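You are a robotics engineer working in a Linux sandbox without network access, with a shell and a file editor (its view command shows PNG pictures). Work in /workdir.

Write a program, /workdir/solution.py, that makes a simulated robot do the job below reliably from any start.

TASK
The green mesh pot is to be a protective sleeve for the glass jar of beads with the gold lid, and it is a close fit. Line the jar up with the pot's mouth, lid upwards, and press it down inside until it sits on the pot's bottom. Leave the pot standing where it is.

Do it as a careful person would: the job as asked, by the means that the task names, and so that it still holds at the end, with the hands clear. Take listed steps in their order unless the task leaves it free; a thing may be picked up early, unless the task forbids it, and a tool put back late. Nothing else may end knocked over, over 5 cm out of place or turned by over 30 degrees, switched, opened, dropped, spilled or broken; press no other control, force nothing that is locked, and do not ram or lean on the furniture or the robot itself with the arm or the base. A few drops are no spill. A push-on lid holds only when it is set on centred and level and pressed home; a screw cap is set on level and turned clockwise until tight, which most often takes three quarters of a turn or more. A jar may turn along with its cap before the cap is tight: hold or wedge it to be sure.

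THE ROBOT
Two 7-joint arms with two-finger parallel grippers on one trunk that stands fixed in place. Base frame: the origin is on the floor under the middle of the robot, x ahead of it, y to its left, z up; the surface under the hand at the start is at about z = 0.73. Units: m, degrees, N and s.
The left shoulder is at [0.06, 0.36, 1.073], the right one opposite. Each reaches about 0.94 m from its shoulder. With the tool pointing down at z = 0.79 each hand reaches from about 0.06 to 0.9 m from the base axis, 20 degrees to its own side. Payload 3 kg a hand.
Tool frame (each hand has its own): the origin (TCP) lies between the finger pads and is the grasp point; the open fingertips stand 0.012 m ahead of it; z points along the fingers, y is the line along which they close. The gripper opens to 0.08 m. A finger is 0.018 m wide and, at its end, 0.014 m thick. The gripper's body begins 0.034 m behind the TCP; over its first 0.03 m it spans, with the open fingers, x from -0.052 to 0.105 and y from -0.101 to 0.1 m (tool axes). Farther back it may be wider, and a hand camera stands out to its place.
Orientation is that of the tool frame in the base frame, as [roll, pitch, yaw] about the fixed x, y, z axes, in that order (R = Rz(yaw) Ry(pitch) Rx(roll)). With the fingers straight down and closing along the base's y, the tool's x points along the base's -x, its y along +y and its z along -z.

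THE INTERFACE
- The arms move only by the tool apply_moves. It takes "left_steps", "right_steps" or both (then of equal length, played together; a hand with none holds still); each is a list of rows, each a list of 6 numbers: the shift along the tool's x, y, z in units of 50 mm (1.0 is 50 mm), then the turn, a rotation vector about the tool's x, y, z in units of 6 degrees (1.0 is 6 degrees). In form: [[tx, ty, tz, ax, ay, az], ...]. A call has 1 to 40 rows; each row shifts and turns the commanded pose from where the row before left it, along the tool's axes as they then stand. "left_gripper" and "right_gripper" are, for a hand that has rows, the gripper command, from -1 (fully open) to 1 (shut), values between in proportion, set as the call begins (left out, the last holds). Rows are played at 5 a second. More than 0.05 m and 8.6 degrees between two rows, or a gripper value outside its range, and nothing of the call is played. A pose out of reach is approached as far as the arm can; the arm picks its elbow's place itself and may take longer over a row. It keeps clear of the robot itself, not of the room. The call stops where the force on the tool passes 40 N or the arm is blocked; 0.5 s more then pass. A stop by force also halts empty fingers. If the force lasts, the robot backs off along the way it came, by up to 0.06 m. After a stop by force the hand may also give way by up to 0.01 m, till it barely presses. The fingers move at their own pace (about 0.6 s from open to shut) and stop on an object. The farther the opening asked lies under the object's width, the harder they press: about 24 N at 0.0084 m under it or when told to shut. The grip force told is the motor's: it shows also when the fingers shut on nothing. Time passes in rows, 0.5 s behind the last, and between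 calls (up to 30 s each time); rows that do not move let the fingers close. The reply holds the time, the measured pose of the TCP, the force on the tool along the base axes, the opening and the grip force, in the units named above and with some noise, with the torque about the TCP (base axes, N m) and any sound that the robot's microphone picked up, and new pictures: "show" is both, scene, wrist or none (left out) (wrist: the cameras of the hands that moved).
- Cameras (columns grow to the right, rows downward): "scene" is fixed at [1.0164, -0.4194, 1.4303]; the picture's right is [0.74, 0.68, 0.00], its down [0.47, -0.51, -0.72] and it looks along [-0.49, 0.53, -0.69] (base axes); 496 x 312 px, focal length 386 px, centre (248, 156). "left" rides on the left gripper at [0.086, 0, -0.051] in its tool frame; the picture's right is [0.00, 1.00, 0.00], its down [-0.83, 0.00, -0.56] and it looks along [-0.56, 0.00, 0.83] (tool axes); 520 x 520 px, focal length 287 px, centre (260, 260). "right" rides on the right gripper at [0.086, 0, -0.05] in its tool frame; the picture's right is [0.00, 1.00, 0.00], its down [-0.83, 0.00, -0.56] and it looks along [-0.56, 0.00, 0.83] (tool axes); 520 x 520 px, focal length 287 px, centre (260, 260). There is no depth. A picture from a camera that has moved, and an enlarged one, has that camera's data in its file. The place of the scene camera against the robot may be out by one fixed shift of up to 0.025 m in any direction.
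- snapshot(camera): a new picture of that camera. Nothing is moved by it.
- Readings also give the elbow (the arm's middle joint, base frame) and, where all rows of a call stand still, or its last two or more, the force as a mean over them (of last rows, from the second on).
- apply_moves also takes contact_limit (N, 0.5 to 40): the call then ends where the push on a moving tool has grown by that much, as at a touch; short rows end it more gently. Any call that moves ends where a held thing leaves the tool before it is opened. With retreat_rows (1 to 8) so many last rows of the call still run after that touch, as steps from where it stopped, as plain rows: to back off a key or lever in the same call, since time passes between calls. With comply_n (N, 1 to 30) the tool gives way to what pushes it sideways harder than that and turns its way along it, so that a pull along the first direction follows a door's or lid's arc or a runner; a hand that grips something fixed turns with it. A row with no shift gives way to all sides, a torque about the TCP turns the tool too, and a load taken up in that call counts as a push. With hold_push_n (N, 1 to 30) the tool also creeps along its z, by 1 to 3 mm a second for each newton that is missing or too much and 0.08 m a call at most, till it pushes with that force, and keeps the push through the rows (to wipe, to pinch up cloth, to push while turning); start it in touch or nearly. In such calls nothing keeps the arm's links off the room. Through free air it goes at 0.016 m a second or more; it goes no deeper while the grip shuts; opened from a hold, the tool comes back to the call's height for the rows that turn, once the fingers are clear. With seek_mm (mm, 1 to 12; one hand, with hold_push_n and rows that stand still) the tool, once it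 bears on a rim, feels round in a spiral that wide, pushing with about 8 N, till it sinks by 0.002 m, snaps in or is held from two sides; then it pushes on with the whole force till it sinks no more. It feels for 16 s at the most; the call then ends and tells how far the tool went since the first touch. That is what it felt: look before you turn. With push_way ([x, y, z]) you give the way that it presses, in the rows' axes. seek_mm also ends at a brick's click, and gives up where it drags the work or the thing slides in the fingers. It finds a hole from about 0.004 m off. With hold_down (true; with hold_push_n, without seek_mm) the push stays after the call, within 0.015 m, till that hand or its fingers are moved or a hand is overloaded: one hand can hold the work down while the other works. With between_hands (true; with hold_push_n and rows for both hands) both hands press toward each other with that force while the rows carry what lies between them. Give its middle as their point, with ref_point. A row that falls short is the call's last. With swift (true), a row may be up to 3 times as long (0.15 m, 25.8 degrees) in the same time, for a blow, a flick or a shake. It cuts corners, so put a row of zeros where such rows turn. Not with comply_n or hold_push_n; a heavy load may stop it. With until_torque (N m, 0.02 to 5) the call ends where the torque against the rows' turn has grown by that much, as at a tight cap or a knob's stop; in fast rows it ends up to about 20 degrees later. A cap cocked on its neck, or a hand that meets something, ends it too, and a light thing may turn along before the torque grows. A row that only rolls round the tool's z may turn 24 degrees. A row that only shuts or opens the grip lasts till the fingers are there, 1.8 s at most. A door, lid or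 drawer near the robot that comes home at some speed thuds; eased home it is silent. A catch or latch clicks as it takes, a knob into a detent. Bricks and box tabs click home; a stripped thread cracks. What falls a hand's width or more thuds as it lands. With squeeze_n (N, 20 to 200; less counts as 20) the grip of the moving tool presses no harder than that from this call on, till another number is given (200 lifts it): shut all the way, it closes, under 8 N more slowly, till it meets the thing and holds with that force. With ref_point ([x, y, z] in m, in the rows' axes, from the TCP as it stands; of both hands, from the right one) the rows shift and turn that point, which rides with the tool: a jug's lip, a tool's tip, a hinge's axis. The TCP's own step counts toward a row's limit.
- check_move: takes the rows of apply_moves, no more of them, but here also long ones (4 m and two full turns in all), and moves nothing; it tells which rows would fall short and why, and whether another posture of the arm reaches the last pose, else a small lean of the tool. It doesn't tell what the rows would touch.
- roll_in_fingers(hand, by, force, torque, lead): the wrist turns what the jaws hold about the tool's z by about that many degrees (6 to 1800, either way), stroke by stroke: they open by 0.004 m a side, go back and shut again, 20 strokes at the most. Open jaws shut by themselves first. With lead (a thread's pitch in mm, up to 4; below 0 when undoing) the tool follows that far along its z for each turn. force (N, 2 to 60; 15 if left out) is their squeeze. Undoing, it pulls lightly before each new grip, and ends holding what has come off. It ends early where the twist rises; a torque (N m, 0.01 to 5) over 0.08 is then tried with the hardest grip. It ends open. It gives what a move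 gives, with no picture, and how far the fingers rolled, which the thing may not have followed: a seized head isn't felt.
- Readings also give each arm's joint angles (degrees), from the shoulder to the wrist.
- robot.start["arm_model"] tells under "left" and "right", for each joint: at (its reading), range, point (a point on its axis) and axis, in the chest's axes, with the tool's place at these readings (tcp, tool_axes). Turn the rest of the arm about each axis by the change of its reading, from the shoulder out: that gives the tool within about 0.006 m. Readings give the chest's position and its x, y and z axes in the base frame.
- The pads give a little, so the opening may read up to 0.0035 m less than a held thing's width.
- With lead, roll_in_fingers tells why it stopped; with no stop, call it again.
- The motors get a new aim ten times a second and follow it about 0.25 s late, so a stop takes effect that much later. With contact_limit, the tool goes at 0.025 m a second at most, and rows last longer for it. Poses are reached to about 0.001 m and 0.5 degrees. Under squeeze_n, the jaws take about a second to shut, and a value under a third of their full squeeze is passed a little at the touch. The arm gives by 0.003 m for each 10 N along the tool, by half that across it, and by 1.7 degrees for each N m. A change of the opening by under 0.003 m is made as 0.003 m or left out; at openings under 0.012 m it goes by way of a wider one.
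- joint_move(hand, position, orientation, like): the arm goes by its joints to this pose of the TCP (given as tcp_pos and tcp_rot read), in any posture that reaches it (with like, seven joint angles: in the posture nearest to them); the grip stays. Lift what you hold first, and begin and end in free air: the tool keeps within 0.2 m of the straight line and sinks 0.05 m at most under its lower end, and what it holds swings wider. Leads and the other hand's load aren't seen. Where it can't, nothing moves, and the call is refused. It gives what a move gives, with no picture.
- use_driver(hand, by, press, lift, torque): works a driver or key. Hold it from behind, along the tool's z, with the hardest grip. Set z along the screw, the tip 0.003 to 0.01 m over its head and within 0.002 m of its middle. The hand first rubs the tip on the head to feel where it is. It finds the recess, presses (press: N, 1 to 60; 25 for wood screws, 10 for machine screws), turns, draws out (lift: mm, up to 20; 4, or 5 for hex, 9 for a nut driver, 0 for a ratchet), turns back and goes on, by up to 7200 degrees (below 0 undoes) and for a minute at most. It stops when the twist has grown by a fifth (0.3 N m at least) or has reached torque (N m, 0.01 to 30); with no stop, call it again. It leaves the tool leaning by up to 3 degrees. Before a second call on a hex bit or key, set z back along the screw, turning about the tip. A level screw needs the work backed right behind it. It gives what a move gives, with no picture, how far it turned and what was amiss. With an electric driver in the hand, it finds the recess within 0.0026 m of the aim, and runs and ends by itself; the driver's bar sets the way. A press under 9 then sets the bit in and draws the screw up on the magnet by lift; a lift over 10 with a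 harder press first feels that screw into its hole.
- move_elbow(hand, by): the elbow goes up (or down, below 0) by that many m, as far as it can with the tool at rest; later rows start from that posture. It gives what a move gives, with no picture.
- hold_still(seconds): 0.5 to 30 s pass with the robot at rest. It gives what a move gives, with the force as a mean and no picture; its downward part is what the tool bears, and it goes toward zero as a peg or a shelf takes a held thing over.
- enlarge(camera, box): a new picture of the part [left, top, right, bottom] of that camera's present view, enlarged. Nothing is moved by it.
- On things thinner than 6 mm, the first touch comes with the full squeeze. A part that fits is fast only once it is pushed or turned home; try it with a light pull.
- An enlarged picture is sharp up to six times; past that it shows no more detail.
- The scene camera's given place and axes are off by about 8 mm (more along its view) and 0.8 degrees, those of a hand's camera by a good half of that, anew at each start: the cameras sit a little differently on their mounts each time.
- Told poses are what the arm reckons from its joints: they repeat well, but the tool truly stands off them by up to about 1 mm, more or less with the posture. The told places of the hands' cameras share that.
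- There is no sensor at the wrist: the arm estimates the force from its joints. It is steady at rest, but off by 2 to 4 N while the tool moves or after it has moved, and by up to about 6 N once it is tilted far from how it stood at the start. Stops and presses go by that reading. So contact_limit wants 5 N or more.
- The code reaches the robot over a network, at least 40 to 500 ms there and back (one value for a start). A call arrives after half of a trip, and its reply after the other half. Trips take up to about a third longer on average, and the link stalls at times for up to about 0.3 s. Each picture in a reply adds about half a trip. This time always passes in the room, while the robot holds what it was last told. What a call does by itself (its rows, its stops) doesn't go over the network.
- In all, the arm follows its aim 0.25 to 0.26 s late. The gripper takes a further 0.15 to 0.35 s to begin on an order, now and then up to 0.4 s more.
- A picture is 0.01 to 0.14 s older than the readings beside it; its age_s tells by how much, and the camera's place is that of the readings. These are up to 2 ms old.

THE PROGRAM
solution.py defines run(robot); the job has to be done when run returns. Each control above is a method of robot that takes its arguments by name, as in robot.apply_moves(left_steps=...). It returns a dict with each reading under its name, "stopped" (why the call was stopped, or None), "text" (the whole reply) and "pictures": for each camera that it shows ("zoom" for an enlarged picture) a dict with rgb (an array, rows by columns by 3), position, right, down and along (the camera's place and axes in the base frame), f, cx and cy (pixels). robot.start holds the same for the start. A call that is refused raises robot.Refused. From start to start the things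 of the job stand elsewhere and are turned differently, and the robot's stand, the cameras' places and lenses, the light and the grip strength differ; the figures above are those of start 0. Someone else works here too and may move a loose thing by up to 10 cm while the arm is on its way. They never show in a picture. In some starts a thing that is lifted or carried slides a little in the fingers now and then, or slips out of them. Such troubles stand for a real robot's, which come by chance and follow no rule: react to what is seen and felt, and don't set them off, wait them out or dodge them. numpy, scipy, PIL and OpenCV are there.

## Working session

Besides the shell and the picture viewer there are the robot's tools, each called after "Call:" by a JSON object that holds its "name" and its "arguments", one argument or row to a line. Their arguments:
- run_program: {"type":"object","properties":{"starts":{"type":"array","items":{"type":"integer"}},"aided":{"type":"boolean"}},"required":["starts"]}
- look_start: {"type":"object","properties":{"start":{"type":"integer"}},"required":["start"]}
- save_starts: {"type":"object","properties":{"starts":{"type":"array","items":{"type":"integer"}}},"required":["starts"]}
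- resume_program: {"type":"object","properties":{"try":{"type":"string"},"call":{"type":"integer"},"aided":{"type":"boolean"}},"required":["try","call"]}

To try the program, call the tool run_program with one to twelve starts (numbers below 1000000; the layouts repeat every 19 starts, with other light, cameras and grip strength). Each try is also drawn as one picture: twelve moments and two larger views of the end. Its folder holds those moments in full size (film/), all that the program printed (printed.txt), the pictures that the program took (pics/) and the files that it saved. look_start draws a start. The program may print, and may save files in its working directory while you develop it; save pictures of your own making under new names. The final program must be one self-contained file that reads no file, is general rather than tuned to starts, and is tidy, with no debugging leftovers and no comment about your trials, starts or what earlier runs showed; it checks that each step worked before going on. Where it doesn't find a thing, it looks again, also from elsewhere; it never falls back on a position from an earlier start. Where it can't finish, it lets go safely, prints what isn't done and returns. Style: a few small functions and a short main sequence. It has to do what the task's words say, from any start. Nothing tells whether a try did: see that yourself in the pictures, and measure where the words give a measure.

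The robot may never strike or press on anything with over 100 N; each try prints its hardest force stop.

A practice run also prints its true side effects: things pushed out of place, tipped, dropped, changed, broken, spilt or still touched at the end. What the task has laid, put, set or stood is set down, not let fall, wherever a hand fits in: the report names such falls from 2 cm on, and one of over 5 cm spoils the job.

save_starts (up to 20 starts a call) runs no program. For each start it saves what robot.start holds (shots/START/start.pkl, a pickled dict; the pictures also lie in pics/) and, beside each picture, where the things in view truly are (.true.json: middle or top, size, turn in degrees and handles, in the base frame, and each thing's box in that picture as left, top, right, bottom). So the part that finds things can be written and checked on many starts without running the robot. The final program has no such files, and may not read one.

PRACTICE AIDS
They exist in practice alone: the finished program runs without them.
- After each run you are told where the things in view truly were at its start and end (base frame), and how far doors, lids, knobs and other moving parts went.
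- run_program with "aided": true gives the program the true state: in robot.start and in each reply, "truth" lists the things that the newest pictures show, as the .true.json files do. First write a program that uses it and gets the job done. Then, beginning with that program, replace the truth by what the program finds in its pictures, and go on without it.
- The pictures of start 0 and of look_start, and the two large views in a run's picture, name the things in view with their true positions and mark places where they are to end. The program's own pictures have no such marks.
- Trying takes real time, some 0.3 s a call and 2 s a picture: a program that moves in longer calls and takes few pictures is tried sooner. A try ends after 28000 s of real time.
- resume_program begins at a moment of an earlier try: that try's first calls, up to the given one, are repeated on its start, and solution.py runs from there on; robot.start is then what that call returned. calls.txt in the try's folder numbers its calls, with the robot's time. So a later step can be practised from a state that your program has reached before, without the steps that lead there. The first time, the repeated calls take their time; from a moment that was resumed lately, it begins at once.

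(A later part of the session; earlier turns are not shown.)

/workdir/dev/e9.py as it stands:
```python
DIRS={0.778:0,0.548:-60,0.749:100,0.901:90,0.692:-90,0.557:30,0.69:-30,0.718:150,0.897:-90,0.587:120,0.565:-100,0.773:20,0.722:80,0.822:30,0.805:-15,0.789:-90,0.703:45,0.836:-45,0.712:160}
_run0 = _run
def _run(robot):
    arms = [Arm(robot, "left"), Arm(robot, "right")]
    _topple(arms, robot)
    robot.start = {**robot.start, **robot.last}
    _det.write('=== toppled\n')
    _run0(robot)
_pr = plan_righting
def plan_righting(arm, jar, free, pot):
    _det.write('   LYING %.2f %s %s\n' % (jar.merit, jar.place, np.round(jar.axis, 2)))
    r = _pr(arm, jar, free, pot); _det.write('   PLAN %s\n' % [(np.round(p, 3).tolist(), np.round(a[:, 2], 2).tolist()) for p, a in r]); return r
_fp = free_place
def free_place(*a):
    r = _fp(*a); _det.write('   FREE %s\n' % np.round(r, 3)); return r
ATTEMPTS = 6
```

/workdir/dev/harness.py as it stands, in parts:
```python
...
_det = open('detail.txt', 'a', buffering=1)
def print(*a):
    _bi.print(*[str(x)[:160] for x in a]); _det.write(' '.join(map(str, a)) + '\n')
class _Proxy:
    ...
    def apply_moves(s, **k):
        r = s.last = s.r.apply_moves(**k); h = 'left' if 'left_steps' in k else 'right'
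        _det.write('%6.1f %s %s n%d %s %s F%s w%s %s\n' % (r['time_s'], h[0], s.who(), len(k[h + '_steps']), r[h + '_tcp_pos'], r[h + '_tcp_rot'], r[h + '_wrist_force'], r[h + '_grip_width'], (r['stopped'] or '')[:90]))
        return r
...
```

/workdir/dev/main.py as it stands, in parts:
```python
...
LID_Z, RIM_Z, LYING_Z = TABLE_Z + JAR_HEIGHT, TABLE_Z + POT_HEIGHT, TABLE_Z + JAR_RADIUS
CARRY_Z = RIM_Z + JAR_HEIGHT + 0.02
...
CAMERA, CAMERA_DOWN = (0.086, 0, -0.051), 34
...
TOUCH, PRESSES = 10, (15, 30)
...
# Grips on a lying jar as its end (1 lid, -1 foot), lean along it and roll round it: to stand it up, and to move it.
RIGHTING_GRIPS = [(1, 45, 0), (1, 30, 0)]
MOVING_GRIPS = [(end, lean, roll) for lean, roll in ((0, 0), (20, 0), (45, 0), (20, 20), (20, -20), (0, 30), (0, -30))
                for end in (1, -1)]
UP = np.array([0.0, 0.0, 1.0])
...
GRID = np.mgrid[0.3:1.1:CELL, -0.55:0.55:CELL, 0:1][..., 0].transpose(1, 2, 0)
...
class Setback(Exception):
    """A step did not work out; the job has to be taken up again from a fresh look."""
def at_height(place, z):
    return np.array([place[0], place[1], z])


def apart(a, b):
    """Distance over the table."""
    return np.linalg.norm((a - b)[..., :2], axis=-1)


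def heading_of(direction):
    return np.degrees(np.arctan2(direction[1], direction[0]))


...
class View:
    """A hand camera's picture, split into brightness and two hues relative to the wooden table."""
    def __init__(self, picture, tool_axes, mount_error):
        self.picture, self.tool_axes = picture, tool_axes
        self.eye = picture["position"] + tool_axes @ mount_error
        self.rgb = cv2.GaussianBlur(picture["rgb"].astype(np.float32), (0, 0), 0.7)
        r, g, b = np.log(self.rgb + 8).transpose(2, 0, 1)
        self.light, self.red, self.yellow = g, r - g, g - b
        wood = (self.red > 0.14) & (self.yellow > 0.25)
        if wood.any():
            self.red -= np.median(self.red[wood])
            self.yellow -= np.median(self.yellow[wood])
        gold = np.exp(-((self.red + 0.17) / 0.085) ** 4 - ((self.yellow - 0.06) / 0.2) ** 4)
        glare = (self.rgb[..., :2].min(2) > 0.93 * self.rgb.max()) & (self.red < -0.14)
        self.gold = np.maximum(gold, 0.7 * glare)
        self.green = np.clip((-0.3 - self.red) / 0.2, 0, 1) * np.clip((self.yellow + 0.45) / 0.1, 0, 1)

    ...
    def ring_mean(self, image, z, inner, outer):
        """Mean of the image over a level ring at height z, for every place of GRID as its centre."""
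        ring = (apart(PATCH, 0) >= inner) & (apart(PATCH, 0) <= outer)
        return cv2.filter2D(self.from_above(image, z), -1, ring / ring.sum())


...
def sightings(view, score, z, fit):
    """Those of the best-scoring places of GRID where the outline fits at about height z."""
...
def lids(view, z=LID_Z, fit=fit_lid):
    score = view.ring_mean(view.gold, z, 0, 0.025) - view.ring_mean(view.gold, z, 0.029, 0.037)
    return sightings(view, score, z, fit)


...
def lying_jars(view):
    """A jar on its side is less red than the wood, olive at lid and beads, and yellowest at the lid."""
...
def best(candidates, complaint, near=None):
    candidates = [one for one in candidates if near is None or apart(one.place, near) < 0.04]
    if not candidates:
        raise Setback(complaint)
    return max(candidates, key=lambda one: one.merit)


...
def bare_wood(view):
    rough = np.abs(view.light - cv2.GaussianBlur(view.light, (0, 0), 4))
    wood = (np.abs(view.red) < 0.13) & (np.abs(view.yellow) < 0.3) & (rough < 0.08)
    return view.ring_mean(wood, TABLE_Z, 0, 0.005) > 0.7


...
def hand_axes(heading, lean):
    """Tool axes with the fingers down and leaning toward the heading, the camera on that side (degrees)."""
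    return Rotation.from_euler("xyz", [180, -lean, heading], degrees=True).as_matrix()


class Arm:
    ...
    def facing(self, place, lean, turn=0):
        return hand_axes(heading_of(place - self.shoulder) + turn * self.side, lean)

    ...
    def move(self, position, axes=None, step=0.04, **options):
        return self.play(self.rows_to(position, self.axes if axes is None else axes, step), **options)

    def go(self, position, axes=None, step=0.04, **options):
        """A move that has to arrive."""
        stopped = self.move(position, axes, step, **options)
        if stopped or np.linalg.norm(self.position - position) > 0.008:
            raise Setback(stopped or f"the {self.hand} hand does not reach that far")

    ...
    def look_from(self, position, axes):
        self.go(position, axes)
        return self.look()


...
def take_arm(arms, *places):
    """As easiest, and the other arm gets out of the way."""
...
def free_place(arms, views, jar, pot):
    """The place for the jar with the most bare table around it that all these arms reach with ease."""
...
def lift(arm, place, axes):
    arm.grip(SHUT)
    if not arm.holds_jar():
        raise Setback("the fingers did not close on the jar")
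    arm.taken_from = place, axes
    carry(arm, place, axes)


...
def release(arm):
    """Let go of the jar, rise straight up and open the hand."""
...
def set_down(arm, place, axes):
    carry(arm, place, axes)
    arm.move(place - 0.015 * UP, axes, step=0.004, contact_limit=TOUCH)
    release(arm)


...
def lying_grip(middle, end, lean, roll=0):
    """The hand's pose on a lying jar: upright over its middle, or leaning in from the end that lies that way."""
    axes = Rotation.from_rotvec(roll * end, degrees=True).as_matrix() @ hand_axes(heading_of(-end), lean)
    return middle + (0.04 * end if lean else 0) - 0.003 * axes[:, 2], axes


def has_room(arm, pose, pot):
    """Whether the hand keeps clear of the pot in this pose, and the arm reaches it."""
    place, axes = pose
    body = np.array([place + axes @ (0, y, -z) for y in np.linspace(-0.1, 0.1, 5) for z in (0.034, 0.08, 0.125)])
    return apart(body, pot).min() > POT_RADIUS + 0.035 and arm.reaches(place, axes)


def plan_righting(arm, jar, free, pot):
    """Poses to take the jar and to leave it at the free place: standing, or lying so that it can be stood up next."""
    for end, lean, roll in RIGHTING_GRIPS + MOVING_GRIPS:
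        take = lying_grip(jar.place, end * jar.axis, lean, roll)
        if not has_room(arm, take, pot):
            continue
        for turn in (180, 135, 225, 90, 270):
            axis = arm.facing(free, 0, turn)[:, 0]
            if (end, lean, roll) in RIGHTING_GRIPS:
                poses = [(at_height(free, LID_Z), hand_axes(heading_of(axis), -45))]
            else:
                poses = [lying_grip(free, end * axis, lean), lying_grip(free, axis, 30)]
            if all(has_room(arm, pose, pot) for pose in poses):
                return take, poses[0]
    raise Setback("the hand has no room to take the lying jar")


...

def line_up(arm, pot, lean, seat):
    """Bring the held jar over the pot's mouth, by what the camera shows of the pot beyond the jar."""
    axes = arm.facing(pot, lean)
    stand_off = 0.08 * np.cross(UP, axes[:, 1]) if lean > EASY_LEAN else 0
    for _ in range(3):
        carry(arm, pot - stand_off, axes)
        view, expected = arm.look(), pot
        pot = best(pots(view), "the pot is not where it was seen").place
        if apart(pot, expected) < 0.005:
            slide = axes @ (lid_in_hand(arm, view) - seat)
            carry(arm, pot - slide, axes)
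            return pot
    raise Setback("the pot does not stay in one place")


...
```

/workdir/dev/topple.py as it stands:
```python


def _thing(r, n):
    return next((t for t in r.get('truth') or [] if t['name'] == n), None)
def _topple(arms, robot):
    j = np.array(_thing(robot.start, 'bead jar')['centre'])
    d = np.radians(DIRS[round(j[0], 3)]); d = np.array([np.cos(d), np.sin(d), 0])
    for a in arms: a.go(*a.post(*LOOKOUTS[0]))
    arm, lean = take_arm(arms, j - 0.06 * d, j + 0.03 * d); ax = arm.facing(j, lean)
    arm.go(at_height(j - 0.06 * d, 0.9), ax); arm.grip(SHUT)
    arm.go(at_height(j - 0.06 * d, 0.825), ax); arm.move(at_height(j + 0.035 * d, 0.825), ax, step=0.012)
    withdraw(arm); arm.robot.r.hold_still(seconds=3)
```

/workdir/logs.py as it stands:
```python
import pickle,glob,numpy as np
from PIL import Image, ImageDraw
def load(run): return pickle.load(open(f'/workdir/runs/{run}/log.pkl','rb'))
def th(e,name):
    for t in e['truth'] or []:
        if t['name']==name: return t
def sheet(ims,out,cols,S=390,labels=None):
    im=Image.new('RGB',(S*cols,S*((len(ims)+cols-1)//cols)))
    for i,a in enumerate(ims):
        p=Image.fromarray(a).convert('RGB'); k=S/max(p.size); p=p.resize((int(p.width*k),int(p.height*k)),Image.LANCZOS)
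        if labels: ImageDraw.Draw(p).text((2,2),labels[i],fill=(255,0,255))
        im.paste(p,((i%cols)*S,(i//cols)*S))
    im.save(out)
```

View /workdir/runs/022_start68/film.png

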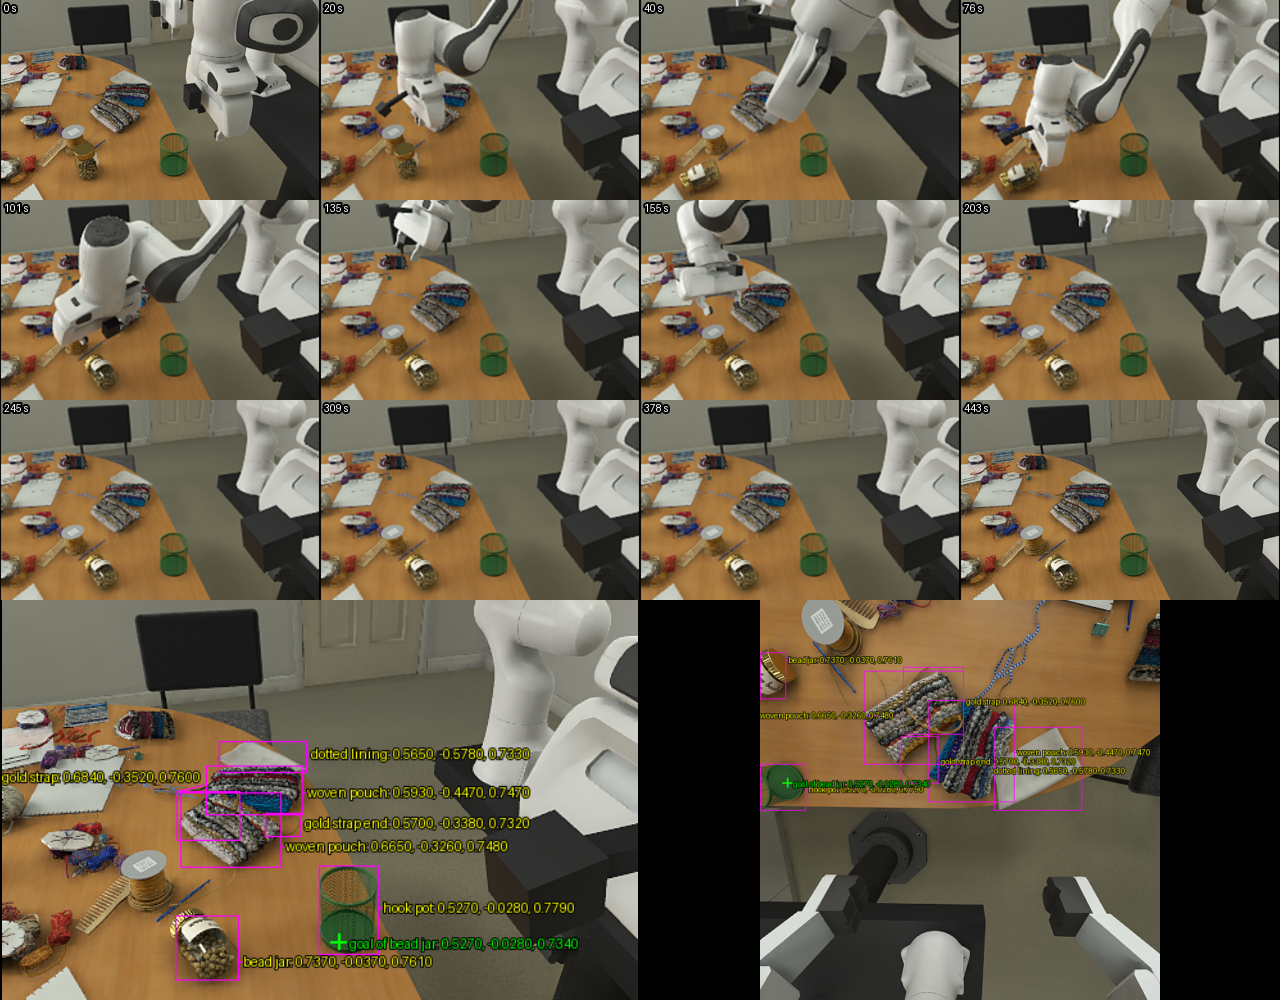

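```bash
cd /workdir && cat > /tmp/c.py <<'E'
import sys,glob; sys.path.insert(0,'/workdir'); sys.path.insert(0,'/workdir/dev')
from logs import *
from main import *
T=[];F=[]
for d in sorted(glob.glob('runs/02[0-2]_*')):
    L=load(d[5:]); seen=set()
    for e in L:
        j=th(e,'bead jar'); p=th(e,'hook pot')
        if not j or e['p'][2]<1.05: continue
        key=(tuple(np.round(j['centre'],2)),tuple(np.round(e['p'],1)))
        if key in seen: continue
        seen.add(key); v=View(e['pic'],e['R'],np.zeros(3))
        rough=np.abs(v.light-cv2.GaussianBlur(v.light,(0,0),3))
        for s in lids(v):
            if apart(s.place,np.array(j['centre']))<(0.02 if j['tilt']<10 else 0.09):
                r=v.ring_mean(rough,LID_Z,0,0.018)[apart(GRID,s.place)<0.002].mean()
                (T if j['tilt']<10 else F).append((round(float(s.merit),2),round(float(r),3),round(1000*(s.centre[2]-LID_Z))))
print('standing',sorted(T)); print('lying',sorted(F)[::-1])
E
timeout 560 python /tmp/c.py; sed -i "s/(r\['stopped'\] or '')\[:90\]))/(r['stopped'] or '')[:90] + ' J%s' % np.round(r[h + '_joint angles']).astype(int).tolist() + (r['text'][:200] if 'short' in r['text'] else '')))/" dev/harness.py; grep -n "joint angles" dev/harness.py | cut -c1-50; ls runs/022_start67; grep -c . runs/022_start67/calls.txt
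```

```text
standing [(0.34, 0.019, -6), (0.52, 0.007, 2), (0.59, 0.014, 3), (0.65, 0.009, 8), (0.69, 0.009, -10), (0.71, 0.006, 10), (0.74, 0.007, 14), (0.75, 0.004, -4), (0.76, 0.007, -1), (0.78, 0.005, 4), (0.81, 0.003, 6), (0.83, 0.004, -4), (0.86, 0.006, 2), (0.87, 0.002, -4), (0.91, 0.005, 10), (0.93, 0.003, 5), (0.93, 0.005, 9), (0.97, 0.006, 14), (0.97, 0.009, 17), (0.97, 0.011, 9), (0.98, 0.009, 7)]
lying [(0.46, 0.082, 10), (0.45, 0.161, 17), (0.4, 0.188, 2), (0.39, 0.168, 2), (0.39, 0.162, -8), (0.38, 0.202, -21), (0.37, 0.219, -11), (0.37, 0.216, 4), (0.37, 0.152, -5), (0.36, 0.16, -7), (0.35, 0.173, -23), (0.35, 0.165, -18), (0.34, 0.26, 3), (0.34, 0.186, 0), (0.33, 0.205, -19), (0.33, 0.195, 21), (0.33, 0.189, 2), (0.32, 0.195, 4), (0.31, 0.197, 13), (0.31, 0.131, -12), (0.3, 0.224, -15), (0.3, 0.18, -13), (0.3, 0.15, -29), (0.29, 0.248, -15), (0.29, 0.245, -20), (0.29, 0.086, 3), (0.28, 0.211, -15), (0.28, 0.166, -21), (0.28, 0.153, -13), (0.28, 0.149, -18), (0.28, 0.135, 16), (0.28, 0.134, -22), (0.27, 0.241, -16), (0.27, 0.23, -27), (0.27, 0.168, -11), (0.27, 0.151, -14), (0.27, 0.145, -14), (0.27, 0.134, -19), (0.27, 0.088, 9), (0.27, 0.074, -3), (0.26, 0.158, -17), (0.26, 0.15, -7), (0.25, 0.239, -18), (0.25, 0.19, -13), (0.25, 0.19, -22), (0.25, 0.134, -24), (0.24, 0.23, -15), (0.24, 0.222, 1), (0.24, 0.167, -10), (0.24, 0.082, -4), (0.23, 0.186, 19), (0.23, 0.182, 24), (0.23, 0.17, -8), (0.23, 0.164, -28), (0.23, 0.161, 0), (0.23, 0.158, -9), (0.23, 0.154, -8), (0.23, 0.081, -4), (0.22, 0.196, 2), (0.22, 0.171, 1), (0.22, 0.171, -3), (0.22, 0.163, -9), (0.22, 0.161, -20), (0.22, 0.076, 2), (0.21, 0.219, -30), (0.21, 0.165, 21), (0.21, 0.141, -15), (0.21, 0.104, -14), (0.2, 0.226, 18), (0.2, 0.202, -20), (0.2, 0.185, -9), (0.2, 0.173, -14), (0.2, 0.167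, 13), (0.2, 0.164, 19), (0.19, 0.247, 21), (0.19, 0.181, -21), (0.19, 0.123, 15), (0.18, 0.189, -3), (0.18, 0.133, -15), (0.17, 0.2, 12), (0.17, 0.194, -15), (0.17, 0.139, -7), (0.16, 0.177, -9), (0.16, 0.168, -16), (0.16, 0.144, 20)]
21:        _det.write('%6.1f %s %s n%d %s %s F%s w
calls.txt
detail.txt
film
film.png
log.pkl
pics
printed.txt
solution.py
119
```

```bash
cd /workdir && python - <<'E'
s=open('/workdir/dev/main.py').read()
def rep(a,b):
    global s
    assert s.count(a)==1,(s.count(a),a)
    s=s.replace(a,b)
rep('''        wood = (self.red > 0.14)''','''        self.rough = np.abs(g - cv2.GaussianBlur(g, (0, 0), 4))
        wood = (self.red > 0.14)''')
rep('''    rough = np.abs(view.light - cv2.GaussianBlur(view.light, (0, 0), 4))
''','')
rep("& (rough < 0.08)","& (view.rough < 0.08)")
rep('''    score = view.ring_mean(view.gold, z, 0, 0.025) - view.ring_mean(view.gold, z, 0.029, 0.037)
    return sightings(view, score, z, fit)
''','''    """The lid's top is a smooth golden disc."""
    score = view.ring_mean(view.gold, z, 0, 0.025) - view.ring_mean(view.gold, z, 0.029, 0.037)
    return sightings(view, score - 2 * view.ring_mean(view.rough, z, 0, 0.016), z, fit)
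''')
a=s.index("def plan_righting("); b=s.index("def line_up(")
s=s[:a]+'''def righting_plans(arm, jar, free, pot):
    """Poses to take the jar and to leave it at the free place: standing, or lying better for standing it up."""
    for end, lean, roll in RIGHTING_GRIPS + MOVING_GRIPS:
        take = lying_grip(jar.place, end * jar.axis, lean, roll)
        if not has_room(arm, take, pot):
            continue
        for turn in (180, 225, 135, 0):
            axis = arm.facing(free, 0, turn)[:, 0]
            if (end, lean, roll) in RIGHTING_GRIPS:
                poses = [(at_height(free, LID_Z), hand_axes(heading_of(axis), -40))]
            elif lean:
                poses = [lying_grip(free, end * axis, lean)]
            else:
                poses = [lying_grip(free, end * axis, 0), lying_grip(free, axis, 30)]
            if all(has_room(arm, pose, pot) for pose in poses):
                yield take, poses[0]
                break


def reach_in(arm, place, axes):
    """Come down to a grip, the last part along the fingers. Tells whether the hand got there; if not, it rises."""
    before = place - 0.05 * axes[:, 2]
    arm.move(at_height(before, CARRY_Z), axes)
    if not arm.move(before, axes, step=0.01, contact_limit=TOUCH) and np.linalg.norm(arm.position - before) < 0.005:
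        arm.move(place, axes, step=0.005, contact_limit=TOUCH)
    if np.linalg.norm(arm.position - place) < 0.01:
        return True
    release(arm)
    return False


def right_jar(arms, views, pot):
    """Stand a jar up that lies on its side; where it lies badly for that, lay it down in a better place."""
    jar = best((one for view in views for one in lying_jars(view)), "the jar is not to be seen")
    arm, _ = take_arm(arms, jar.place)
    free = at_height(free_place([arm], views, jar.place, pot), LYING_Z)
    axes = arm.facing(jar.place, CAMERA_DOWN)
    view = arm.look_from(jar.place + 0.2 * UP - axes @ CAMERA, axes)
    jar = best(lying_jars(view), "the jar is not where it was seen", near=jar.place)
    arm.go(at_height(arm.position, CARRY_Z))
    for take, leave in righting_plans(arm, jar, free, pot):
        if reach_in(arm, *take):
            lift(arm, *take)
            return set_down(arm, *leave)
    raise Setback("the hand has no room to take the lying jar")


'''+s[b:]
rep("RIGHTING_GRIPS = [(1, 45, 0), (1, 30, 0)]","RIGHTING_GRIPS = [(1, 40, 0), (1, 30, 0)]")
rep("(20, 0), (45, 0), (20, 20)","(20, 0), (45, 0), (20, 20)")
open('/workdir/dev/main.py','w').write(s)
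e=open('/workdir/dev/e9.py').read()
a=e.index("_pr = "); b=e.index("_fp = ")
e=e[:a]+'''_pr = righting_plans
def righting_plans(arm, jar, free, pot):
    _det.write('   LYING %.2f %s %s\\n' % (jar.merit, jar.place, np.round(jar.axis, 2)))
    for r in _pr(arm, jar, free, pot):
        _det.write('   PLAN %s\\n' % [(np.round(p, 3).tolist(), np.round(a[:, 2], 2).tolist()) for p, a in r]); yield r
'''+e[b:]
open('/workdir/dev/e9.py','w').write(e)
E
cat dev/main.py dev/harness.py dev/topple.py dev/e9.py > solution.py
```

```text
(no output)
```

Call:
{"name": "run_program", "arguments": {
  "starts": [66,67,68,72,73,74,75],
  "aided": true
}}

```text
start 66: the program ran to its end; ended at 255 s after 123 calls; force stops 0; side effects: none; picture: runs/023_start66/film.png
truly, at the start (base frame, m): bead jar middle [0.587, -0.054, 0.776], turned 163.0 degrees; hook pot middle [0.704, -0.039, 0.779], turned 14.0 degrees; lid middle [0.587, -0.054, 0.819], turned 163.0 degrees; gold strap end middle [0.57, -0.338, 0.732]; woven pouch middle [0.665, -0.326, 0.748]; gold strap middle [0.684, -0.352, 0.76]; gold ribbon middle [0.727, -0.208, 0.731]; woven pouch middle [0.593, -0.447, 0.747]; crochet hook middle [0.76, -0.167, 0.732], turned -90.0 degrees; ribbon spool middle [0.806, -0.193, 0.765], turned 32.0 degrees; leather tag middle [0.805, 0.244, 0.731], turned -82.0 degrees; pressing board middle [0.625, 0.49, 0.741], turned -90.0 degrees; leather tag middle [0.857, 0.24, 0.731], turned -91.0 degrees; rainbow yarn hank middle [0.857, -0.284, 0.737], turned -90.0 degrees; weaving comb middle [0.876, -0.198, 0.732], turned -90.0 degrees
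truly, at the end (base frame, m): bead jar middle [0.702, -0.039, 0.78], turned 52.0 degrees; hook pot middle [0.705, -0.039, 0.779], turned 14.0 degrees; woven pouch middle [0.593, -0.447, 0.747]; gold strap middle [0.684, -0.352, 0.76]; pressing board middle [0.625, 0.49, 0.741], turned -90.0 degrees; gold strap end middle [0.57, -0.338, 0.732]; woven pouch middle [0.665, -0.326, 0.748]; dotted lining middle [0.565, -0.578, 0.733], its own corners [[0.467, -0.512, 0.733], [0.568, -0.69, 0.734], [0.653, -0.621, 0.736], [0.573, -0.489, 0.746]], 100% lying open
truly, parts that move: eyelet press lever turns from 0 (shut) to 40 (open) degrees: -0 at the start, -0 to -0 on the way, -0 at the end; eyelet press ram slides from 0 (shut) to 22 (open) mm: -0 at the start, -0 to -0 on the way, -0 at the end
Setback: the jar had fallen over.
Setback: the right hand does not reach that far.
Setback: stopped in row 6 (right hand): the held thing left the tool; the commanded pose is now the measured one.
Done: the jar sits on the pot's bottom, lid upwards.

start 67: the program ran to its end; ended at 207 s after 82 calls; force stops 0; side effects: none; picture: runs/023_start67/film.png
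truly, at the start (base frame, m): bead jar middle [0.565, 0.023, 0.776], turned -15.0 degrees; hook pot middle [0.718, 0.035, 0.779], turned 76.0 degrees; lid middle [0.565, 0.023, 0.819], turned -15.0 degrees; pressing board middle [0.675, 0.49, 0.741], turned -90.0 degrees; gold strap end middle [0.62, -0.338, 0.732]; woven pouch middle [0.715, -0.326, 0.748]; gold strap middle [0.734, -0.352, 0.76]; gold ribbon middle [0.777, -0.208, 0.731]; leather tag middle [0.855, 0.244, 0.731], turned -82.0 degrees; woven pouch middle [0.643, -0.447, 0.747]; crochet hook middle [0.81, -0.167, 0.732], turned -90.0 degrees; ribbon spool middle [0.856, -0.193, 0.765], turned 32.0 degrees
truly, at the end (base frame, m): bead jar middle [0.716, 0.035, 0.78], turned 104.0 degrees; hook pot middle [0.718, 0.035, 0.779], turned 76.0 degrees; woven pouch middle [0.643, -0.447, 0.747]; gold strap end middle [0.62, -0.338, 0.732]; pressing board middle [0.675, 0.49, 0.741], turned -90.0 degrees; gold strap middle [0.734, -0.352, 0.76]; woven pouch middle [0.715, -0.326, 0.748]; dotted lining middle [0.615, -0.578, 0.733], its own corners [[0.517, -0.512, 0.733], [0.618, -0.69, 0.734], [0.703, -0.621, 0.736], [0.623, -0.489, 0.746]], 100% lying open
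Setback: the jar had fallen over.
Done: the jar sits on the pot's bottom, lid upwards.

start 68: the program ran to its end; ended at 350 s after 151 calls; force stops 0; side effects: none; picture: runs/023_start68/film.png
truly, at the start (base frame, m): bead jar middle [0.773, -0.073, 0.776], turned -42.0 degrees; hook pot middle [0.527, -0.028, 0.779], turned -23.0 degrees; gold strap end middle [0.57, -0.338, 0.732]; lid middle [0.773, -0.073, 0.819], turned -42.0 degrees; woven pouch middle [0.665, -0.326, 0.748]; gold strap middle [0.684, -0.352, 0.76]; woven pouch middle [0.593, -0.447, 0.747]; gold ribbon middle [0.727, -0.208, 0.731]; leather tag middle [0.805, 0.244, 0.731], turned -82.0 degrees
truly, at the end (base frame, m): bead jar middle [0.705, 0.082, 0.776], turned -99.0 degrees; hook pot middle [0.527, -0.028, 0.779], turned -23.0 degrees; woven pouch middle [0.593, -0.447, 0.747]; gold strap middle [0.684, -0.352, 0.76]; pressing board middle [0.625, 0.49, 0.741], turned -90.0 degrees; gold strap end middle [0.57, -0.338, 0.732]; woven pouch middle [0.665, -0.326, 0.748]; dotted lining middle [0.565, -0.578, 0.733], its own corners [[0.467, -0.512, 0.733], [0.568, -0.69, 0.734], [0.653, -0.621, 0.736], [0.573, -0.489, 0.746]], 100% lying open
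truly, parts that move: eyelet press lever turns from 0 (shut) to 40 (open) degrees: -0 at the start, -0 to -0 on the way, -0 at the end; eyelet press ram slides from 0 (shut) to 22 (open) mm: -0 at the start, -0 to -0 on the way, -0 at the end
Setback: stopped in row 9 (right hand): the held thing left the tool; the commanded pose is now the measured one.
Setback: stopped in row 5 (right hand): the held thing left the tool; the commanded pose is now the measured one.
Setback: the jar is not to be seen.
Setback: the jar had fallen over.
Setback: the jar had fallen over.
Setback: the left hand does not reach that far.
Not done: the jar is not seated in the pot.

start 72: the program ran to its end; ended at 318 s after 145 calls; force stops 0; side effects: none; picture: runs/023_start72/film.png
truly, at the start (base frame, m): bead jar middle [0.789, 0.144, 0.776], turned 147.0 degrees; hook pot middle [0.665, 0.151, 0.779], turned -133.0 degrees; pressing board middle [0.675, 0.49, 0.741], turned -90.0 degrees; woven pouch middle [0.715, -0.326, 0.748]; gold strap end middle [0.62, -0.338, 0.732]; gold strap middle [0.734, -0.352, 0.76]; lid middle [0.789, 0.144, 0.819], turned 147.0 degrees; gold ribbon middle [0.777, -0.208, 0.731]; crochet hook middle [0.81, -0.167, 0.732], turned -90.0 degrees; ribbon spool middle [0.856, -0.193, 0.765], turned 32.0 degrees; woven pouch middle [0.643, -0.447, 0.747]; leather tag middle [0.855, 0.244, 0.731], turned -82.0 degrees; weaving comb middle [0.926, -0.198, 0.732], turned -90.0 degrees; rainbow yarn hank middle [0.907, -0.284, 0.737], turned -90.0 degrees; leather tag middle [0.907, 0.24, 0.731], turned -91.0 degrees
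truly, at the end (base frame, m): bead jar middle [0.664, 0.15, 0.78], turned -95.0 degrees; hook pot middle [0.666, 0.15, 0.779], turned -133.0 degrees; woven pouch middle [0.643, -0.447, 0.747]; gold strap end middle [0.62, -0.338, 0.732]; pressing board middle [0.675, 0.49, 0.741], turned -90.0 degrees; gold strap middle [0.734, -0.352, 0.76]; lid middle [0.664, 0.15, 0.823], turned -95.0 degrees; woven pouch middle [0.715, -0.326, 0.748]
truly, parts that move: eyelet press ram slides from 0 (shut) to 22 (open) mm: -0 at the start, -0 to -0 on the way, -0 at the end; eyelet press lever turns from 0 (shut) to 40 (open) degrees: -0 at the start, -0 to -0 on the way, -0 at the end
Setback: the jar had fallen over.
Setback: the jar had fallen over.
Setback: stopped in row 5 (left hand): the held thing left the tool; the commanded pose is now the measured one.
Done: the jar sits on the pot's bottom, lid upwards.

start 73: the program ran to its end; ended at 303 s after 130 calls; force stops 0; side effects: none; picture: runs/023_start73/film.png
truly, at the start (base frame, m): bead jar middle [0.703, -0.042, 0.776], turned -178.0 degrees; hook pot middle [0.629, -0.195, 0.779], turned 140.0 degrees; lid middle [0.703, -0.042, 0.819], turned -178.0 degrees; gold strap end middle [0.67, -0.388, 0.732]
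truly, at the end (base frame, m): bead jar middle [0.628, -0.197, 0.78], turned 111.0 degrees; hook pot middle [0.629, -0.195, 0.779], turned 140.0 degrees; lid middle [0.628, -0.197, 0.823], turned 111.0 degrees; woven pouch middle [0.693, -0.497, 0.747]; gold strap end middle [0.67, -0.388, 0.732]; pressing board middle [0.725, 0.44, 0.741], turned -90.0 degrees
Setback: the jar had fallen over.
Setback: the jar had fallen over.
Setback: the jar is not to be seen.
Done: the jar sits on the pot's bottom, lid upwards.

start 74: the program ran to its end; ended at 370 s after 156 calls; force stops 0; side effects: none; picture: runs/023_start74/film.png
truly, at the start (base frame, m): bead jar middle [0.836, 0.091, 0.776], turned -58.0 degrees; hook pot middle [0.669, -0.096, 0.779], turned 18.0 degrees; pressing board middle [0.725, 0.44, 0.741], turned -90.0 degrees; lid middle [0.836, 0.091, 0.819], turned -58.0 degrees
truly, at the end (base frame, m): bead jar middle [0.667, -0.096, 0.78], turned -19.0 degrees; hook pot middle [0.669, -0.097, 0.779], turned 18.0 degrees; woven pouch middle [0.693, -0.497, 0.747]; gold strap end middle [0.67, -0.388, 0.732]; pressing board middle [0.725, 0.44, 0.741], turned -90.0 degrees
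Setback: the jar had fallen over.
Setback: the jar had fallen over.
Setback: the jar had fallen over.
Done: the jar sits on the pot's bottom, lid upwards.

start 75: the program ran to its end; ended at 189 s after 85 calls; force stops 0; side effects: none; picture: runs/023_start75/film.png
truly, at the start (base frame, m): bead jar middle [0.712, -0.004, 0.776], turned -128.0 degrees; hook pot middle [0.674, -0.135, 0.779], turned 154.0 degrees; lid middle [0.712, -0.004, 0.819], turned -128.0 degrees; gold strap end middle [0.67, -0.388, 0.732]; woven pouch middle [0.765, -0.376, 0.748]; woven pouch middle [0.693, -0.497, 0.747]; gold strap middle [0.784, -0.402, 0.76]
truly, at the end (base frame, m): bead jar middle [0.672, -0.134, 0.78], turned 56.0 degrees; hook pot middle [0.674, -0.135, 0.779], turned 154.0 degrees; woven pouch middle [0.693, -0.497, 0.747]; gold strap end middle [0.67, -0.388, 0.732]; pressing board middle [0.725, 0.44, 0.741], turned -90.0 degrees; lid middle [0.672, -0.134, 0.823], turned 56.0 degrees
Setback: the jar had fallen over.
Done: the jar sits on the pot's bottom, lid upwards.
```

```bash
cd /workdir && for s in 66 68; do echo "== $s"; sed -n '/=== toppled/,$p' runs/023_start$s/detail.txt | grep -v -E "truth|GOERR|look/|grip/" | grep -B12 -m1 "does not reach" | sed -E 's/F\[[^]]*\] w[0-9.]*//' | cut -c1-330;  done; echo; grep -h -E "sight_lid" runs/023_start75/detail.txt | grep -v "look/look" | sed -E 's/F\[[^]]*\] w[0-9.]*//' | cut -c1-200
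```

```text
== 66
 112.0 r release/withdraw n1 [0.6049, 0.1482, 0.9438] [179.9, 39.6, -136.8]   J[89, 47, -50, 100, 84, 22, -56]
 118.0 r withdraw n22 [0.549, -0.4198, 1.1504] [-179.9, -20.4, 0.2]   J[133, 28, -145, 136, 26, 50, -206]
 120.4 l go/_go2/look_from n8 [0.7212, 0.1608, 1.0806] [-179.8, -34.9, -19.8]   J[13, 12, 4, 116, 3, 18, -186]
 124.2 r go/_go2/look_from n8 [0.7206, -0.1609, 1.0792] [179.9, -34.5, 19.8]   J[146, -19, -128, 114, -30, 22, -163]
 128.9 l go/_go2/take_arm n8 [0.5497, 0.4198, 1.1502] [179.7, -20.1, 0.2]   J[0, -23, -7, 136, 0, 46, -187]
 131.7 r go/_go2/look_from n12 [0.6235, 0.0673, 0.9651] [-173.8, -4.8, -33.2]   J[164, -78, -89, 89, -84, 86, -74]time_s: 131.7
left_tcp_pos: [0.5497, 0.4201, 1.1502]
left_tcp_rot: [179.8, -20.0, 0.1]
left_wrist_force: [-0.9, -0.8, -0.6]
left_torque: [-0.14, -0.29, -0.08]
left_grip_width: 0.08
left_gripper_force:
Setback: the right hand does not reach that far.
== 68
Setback: the jar had fallen over.
 333.2 l release/withdraw n1 [0.7361, 0.0792, 0.9438] [-179.7, 39.8, 157.8]   J[71, 46, -51, 103, 87, 21, -58]
 339.7 l withdraw n25 [0.5488, 0.4204, 1.1499] [179.9, -19.9, -0.1]   J[129, 29, -142, 135, 29, 51, -208]
 341.2 r release/withdraw n1 [0.5506, -0.42, 1.151] [179.8, -20.1, 0.0]   J[28, -27, -32, 136, -18, 48, -174]
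 342.7 r withdraw n1 [0.5496, -0.4196, 1.1492] [179.7, -20.1, 0.0]   J[28, -27, -32, 136, -18, 48, -174]
 344.3 l go/_go2/look_from n6 [0.5711, 0.2971, 1.1156] [-180.0, -18.9, -22.9]   J[164, 17, -159, 135, 17, 44, -209]time_s: 344.3
left_tcp_pos: [0.5711, 0.2971, 1.1156]
left_tcp_rot: [-180.0, -18.9, -22.9]
left_wrist_force: [-0.9, 1.8, 0.9]
left_torque: [-0.15, 0.17, -0.06]
left_grip_width: 0.08
left_gripper_force:
Setback: the left hand does not reach that far.
```

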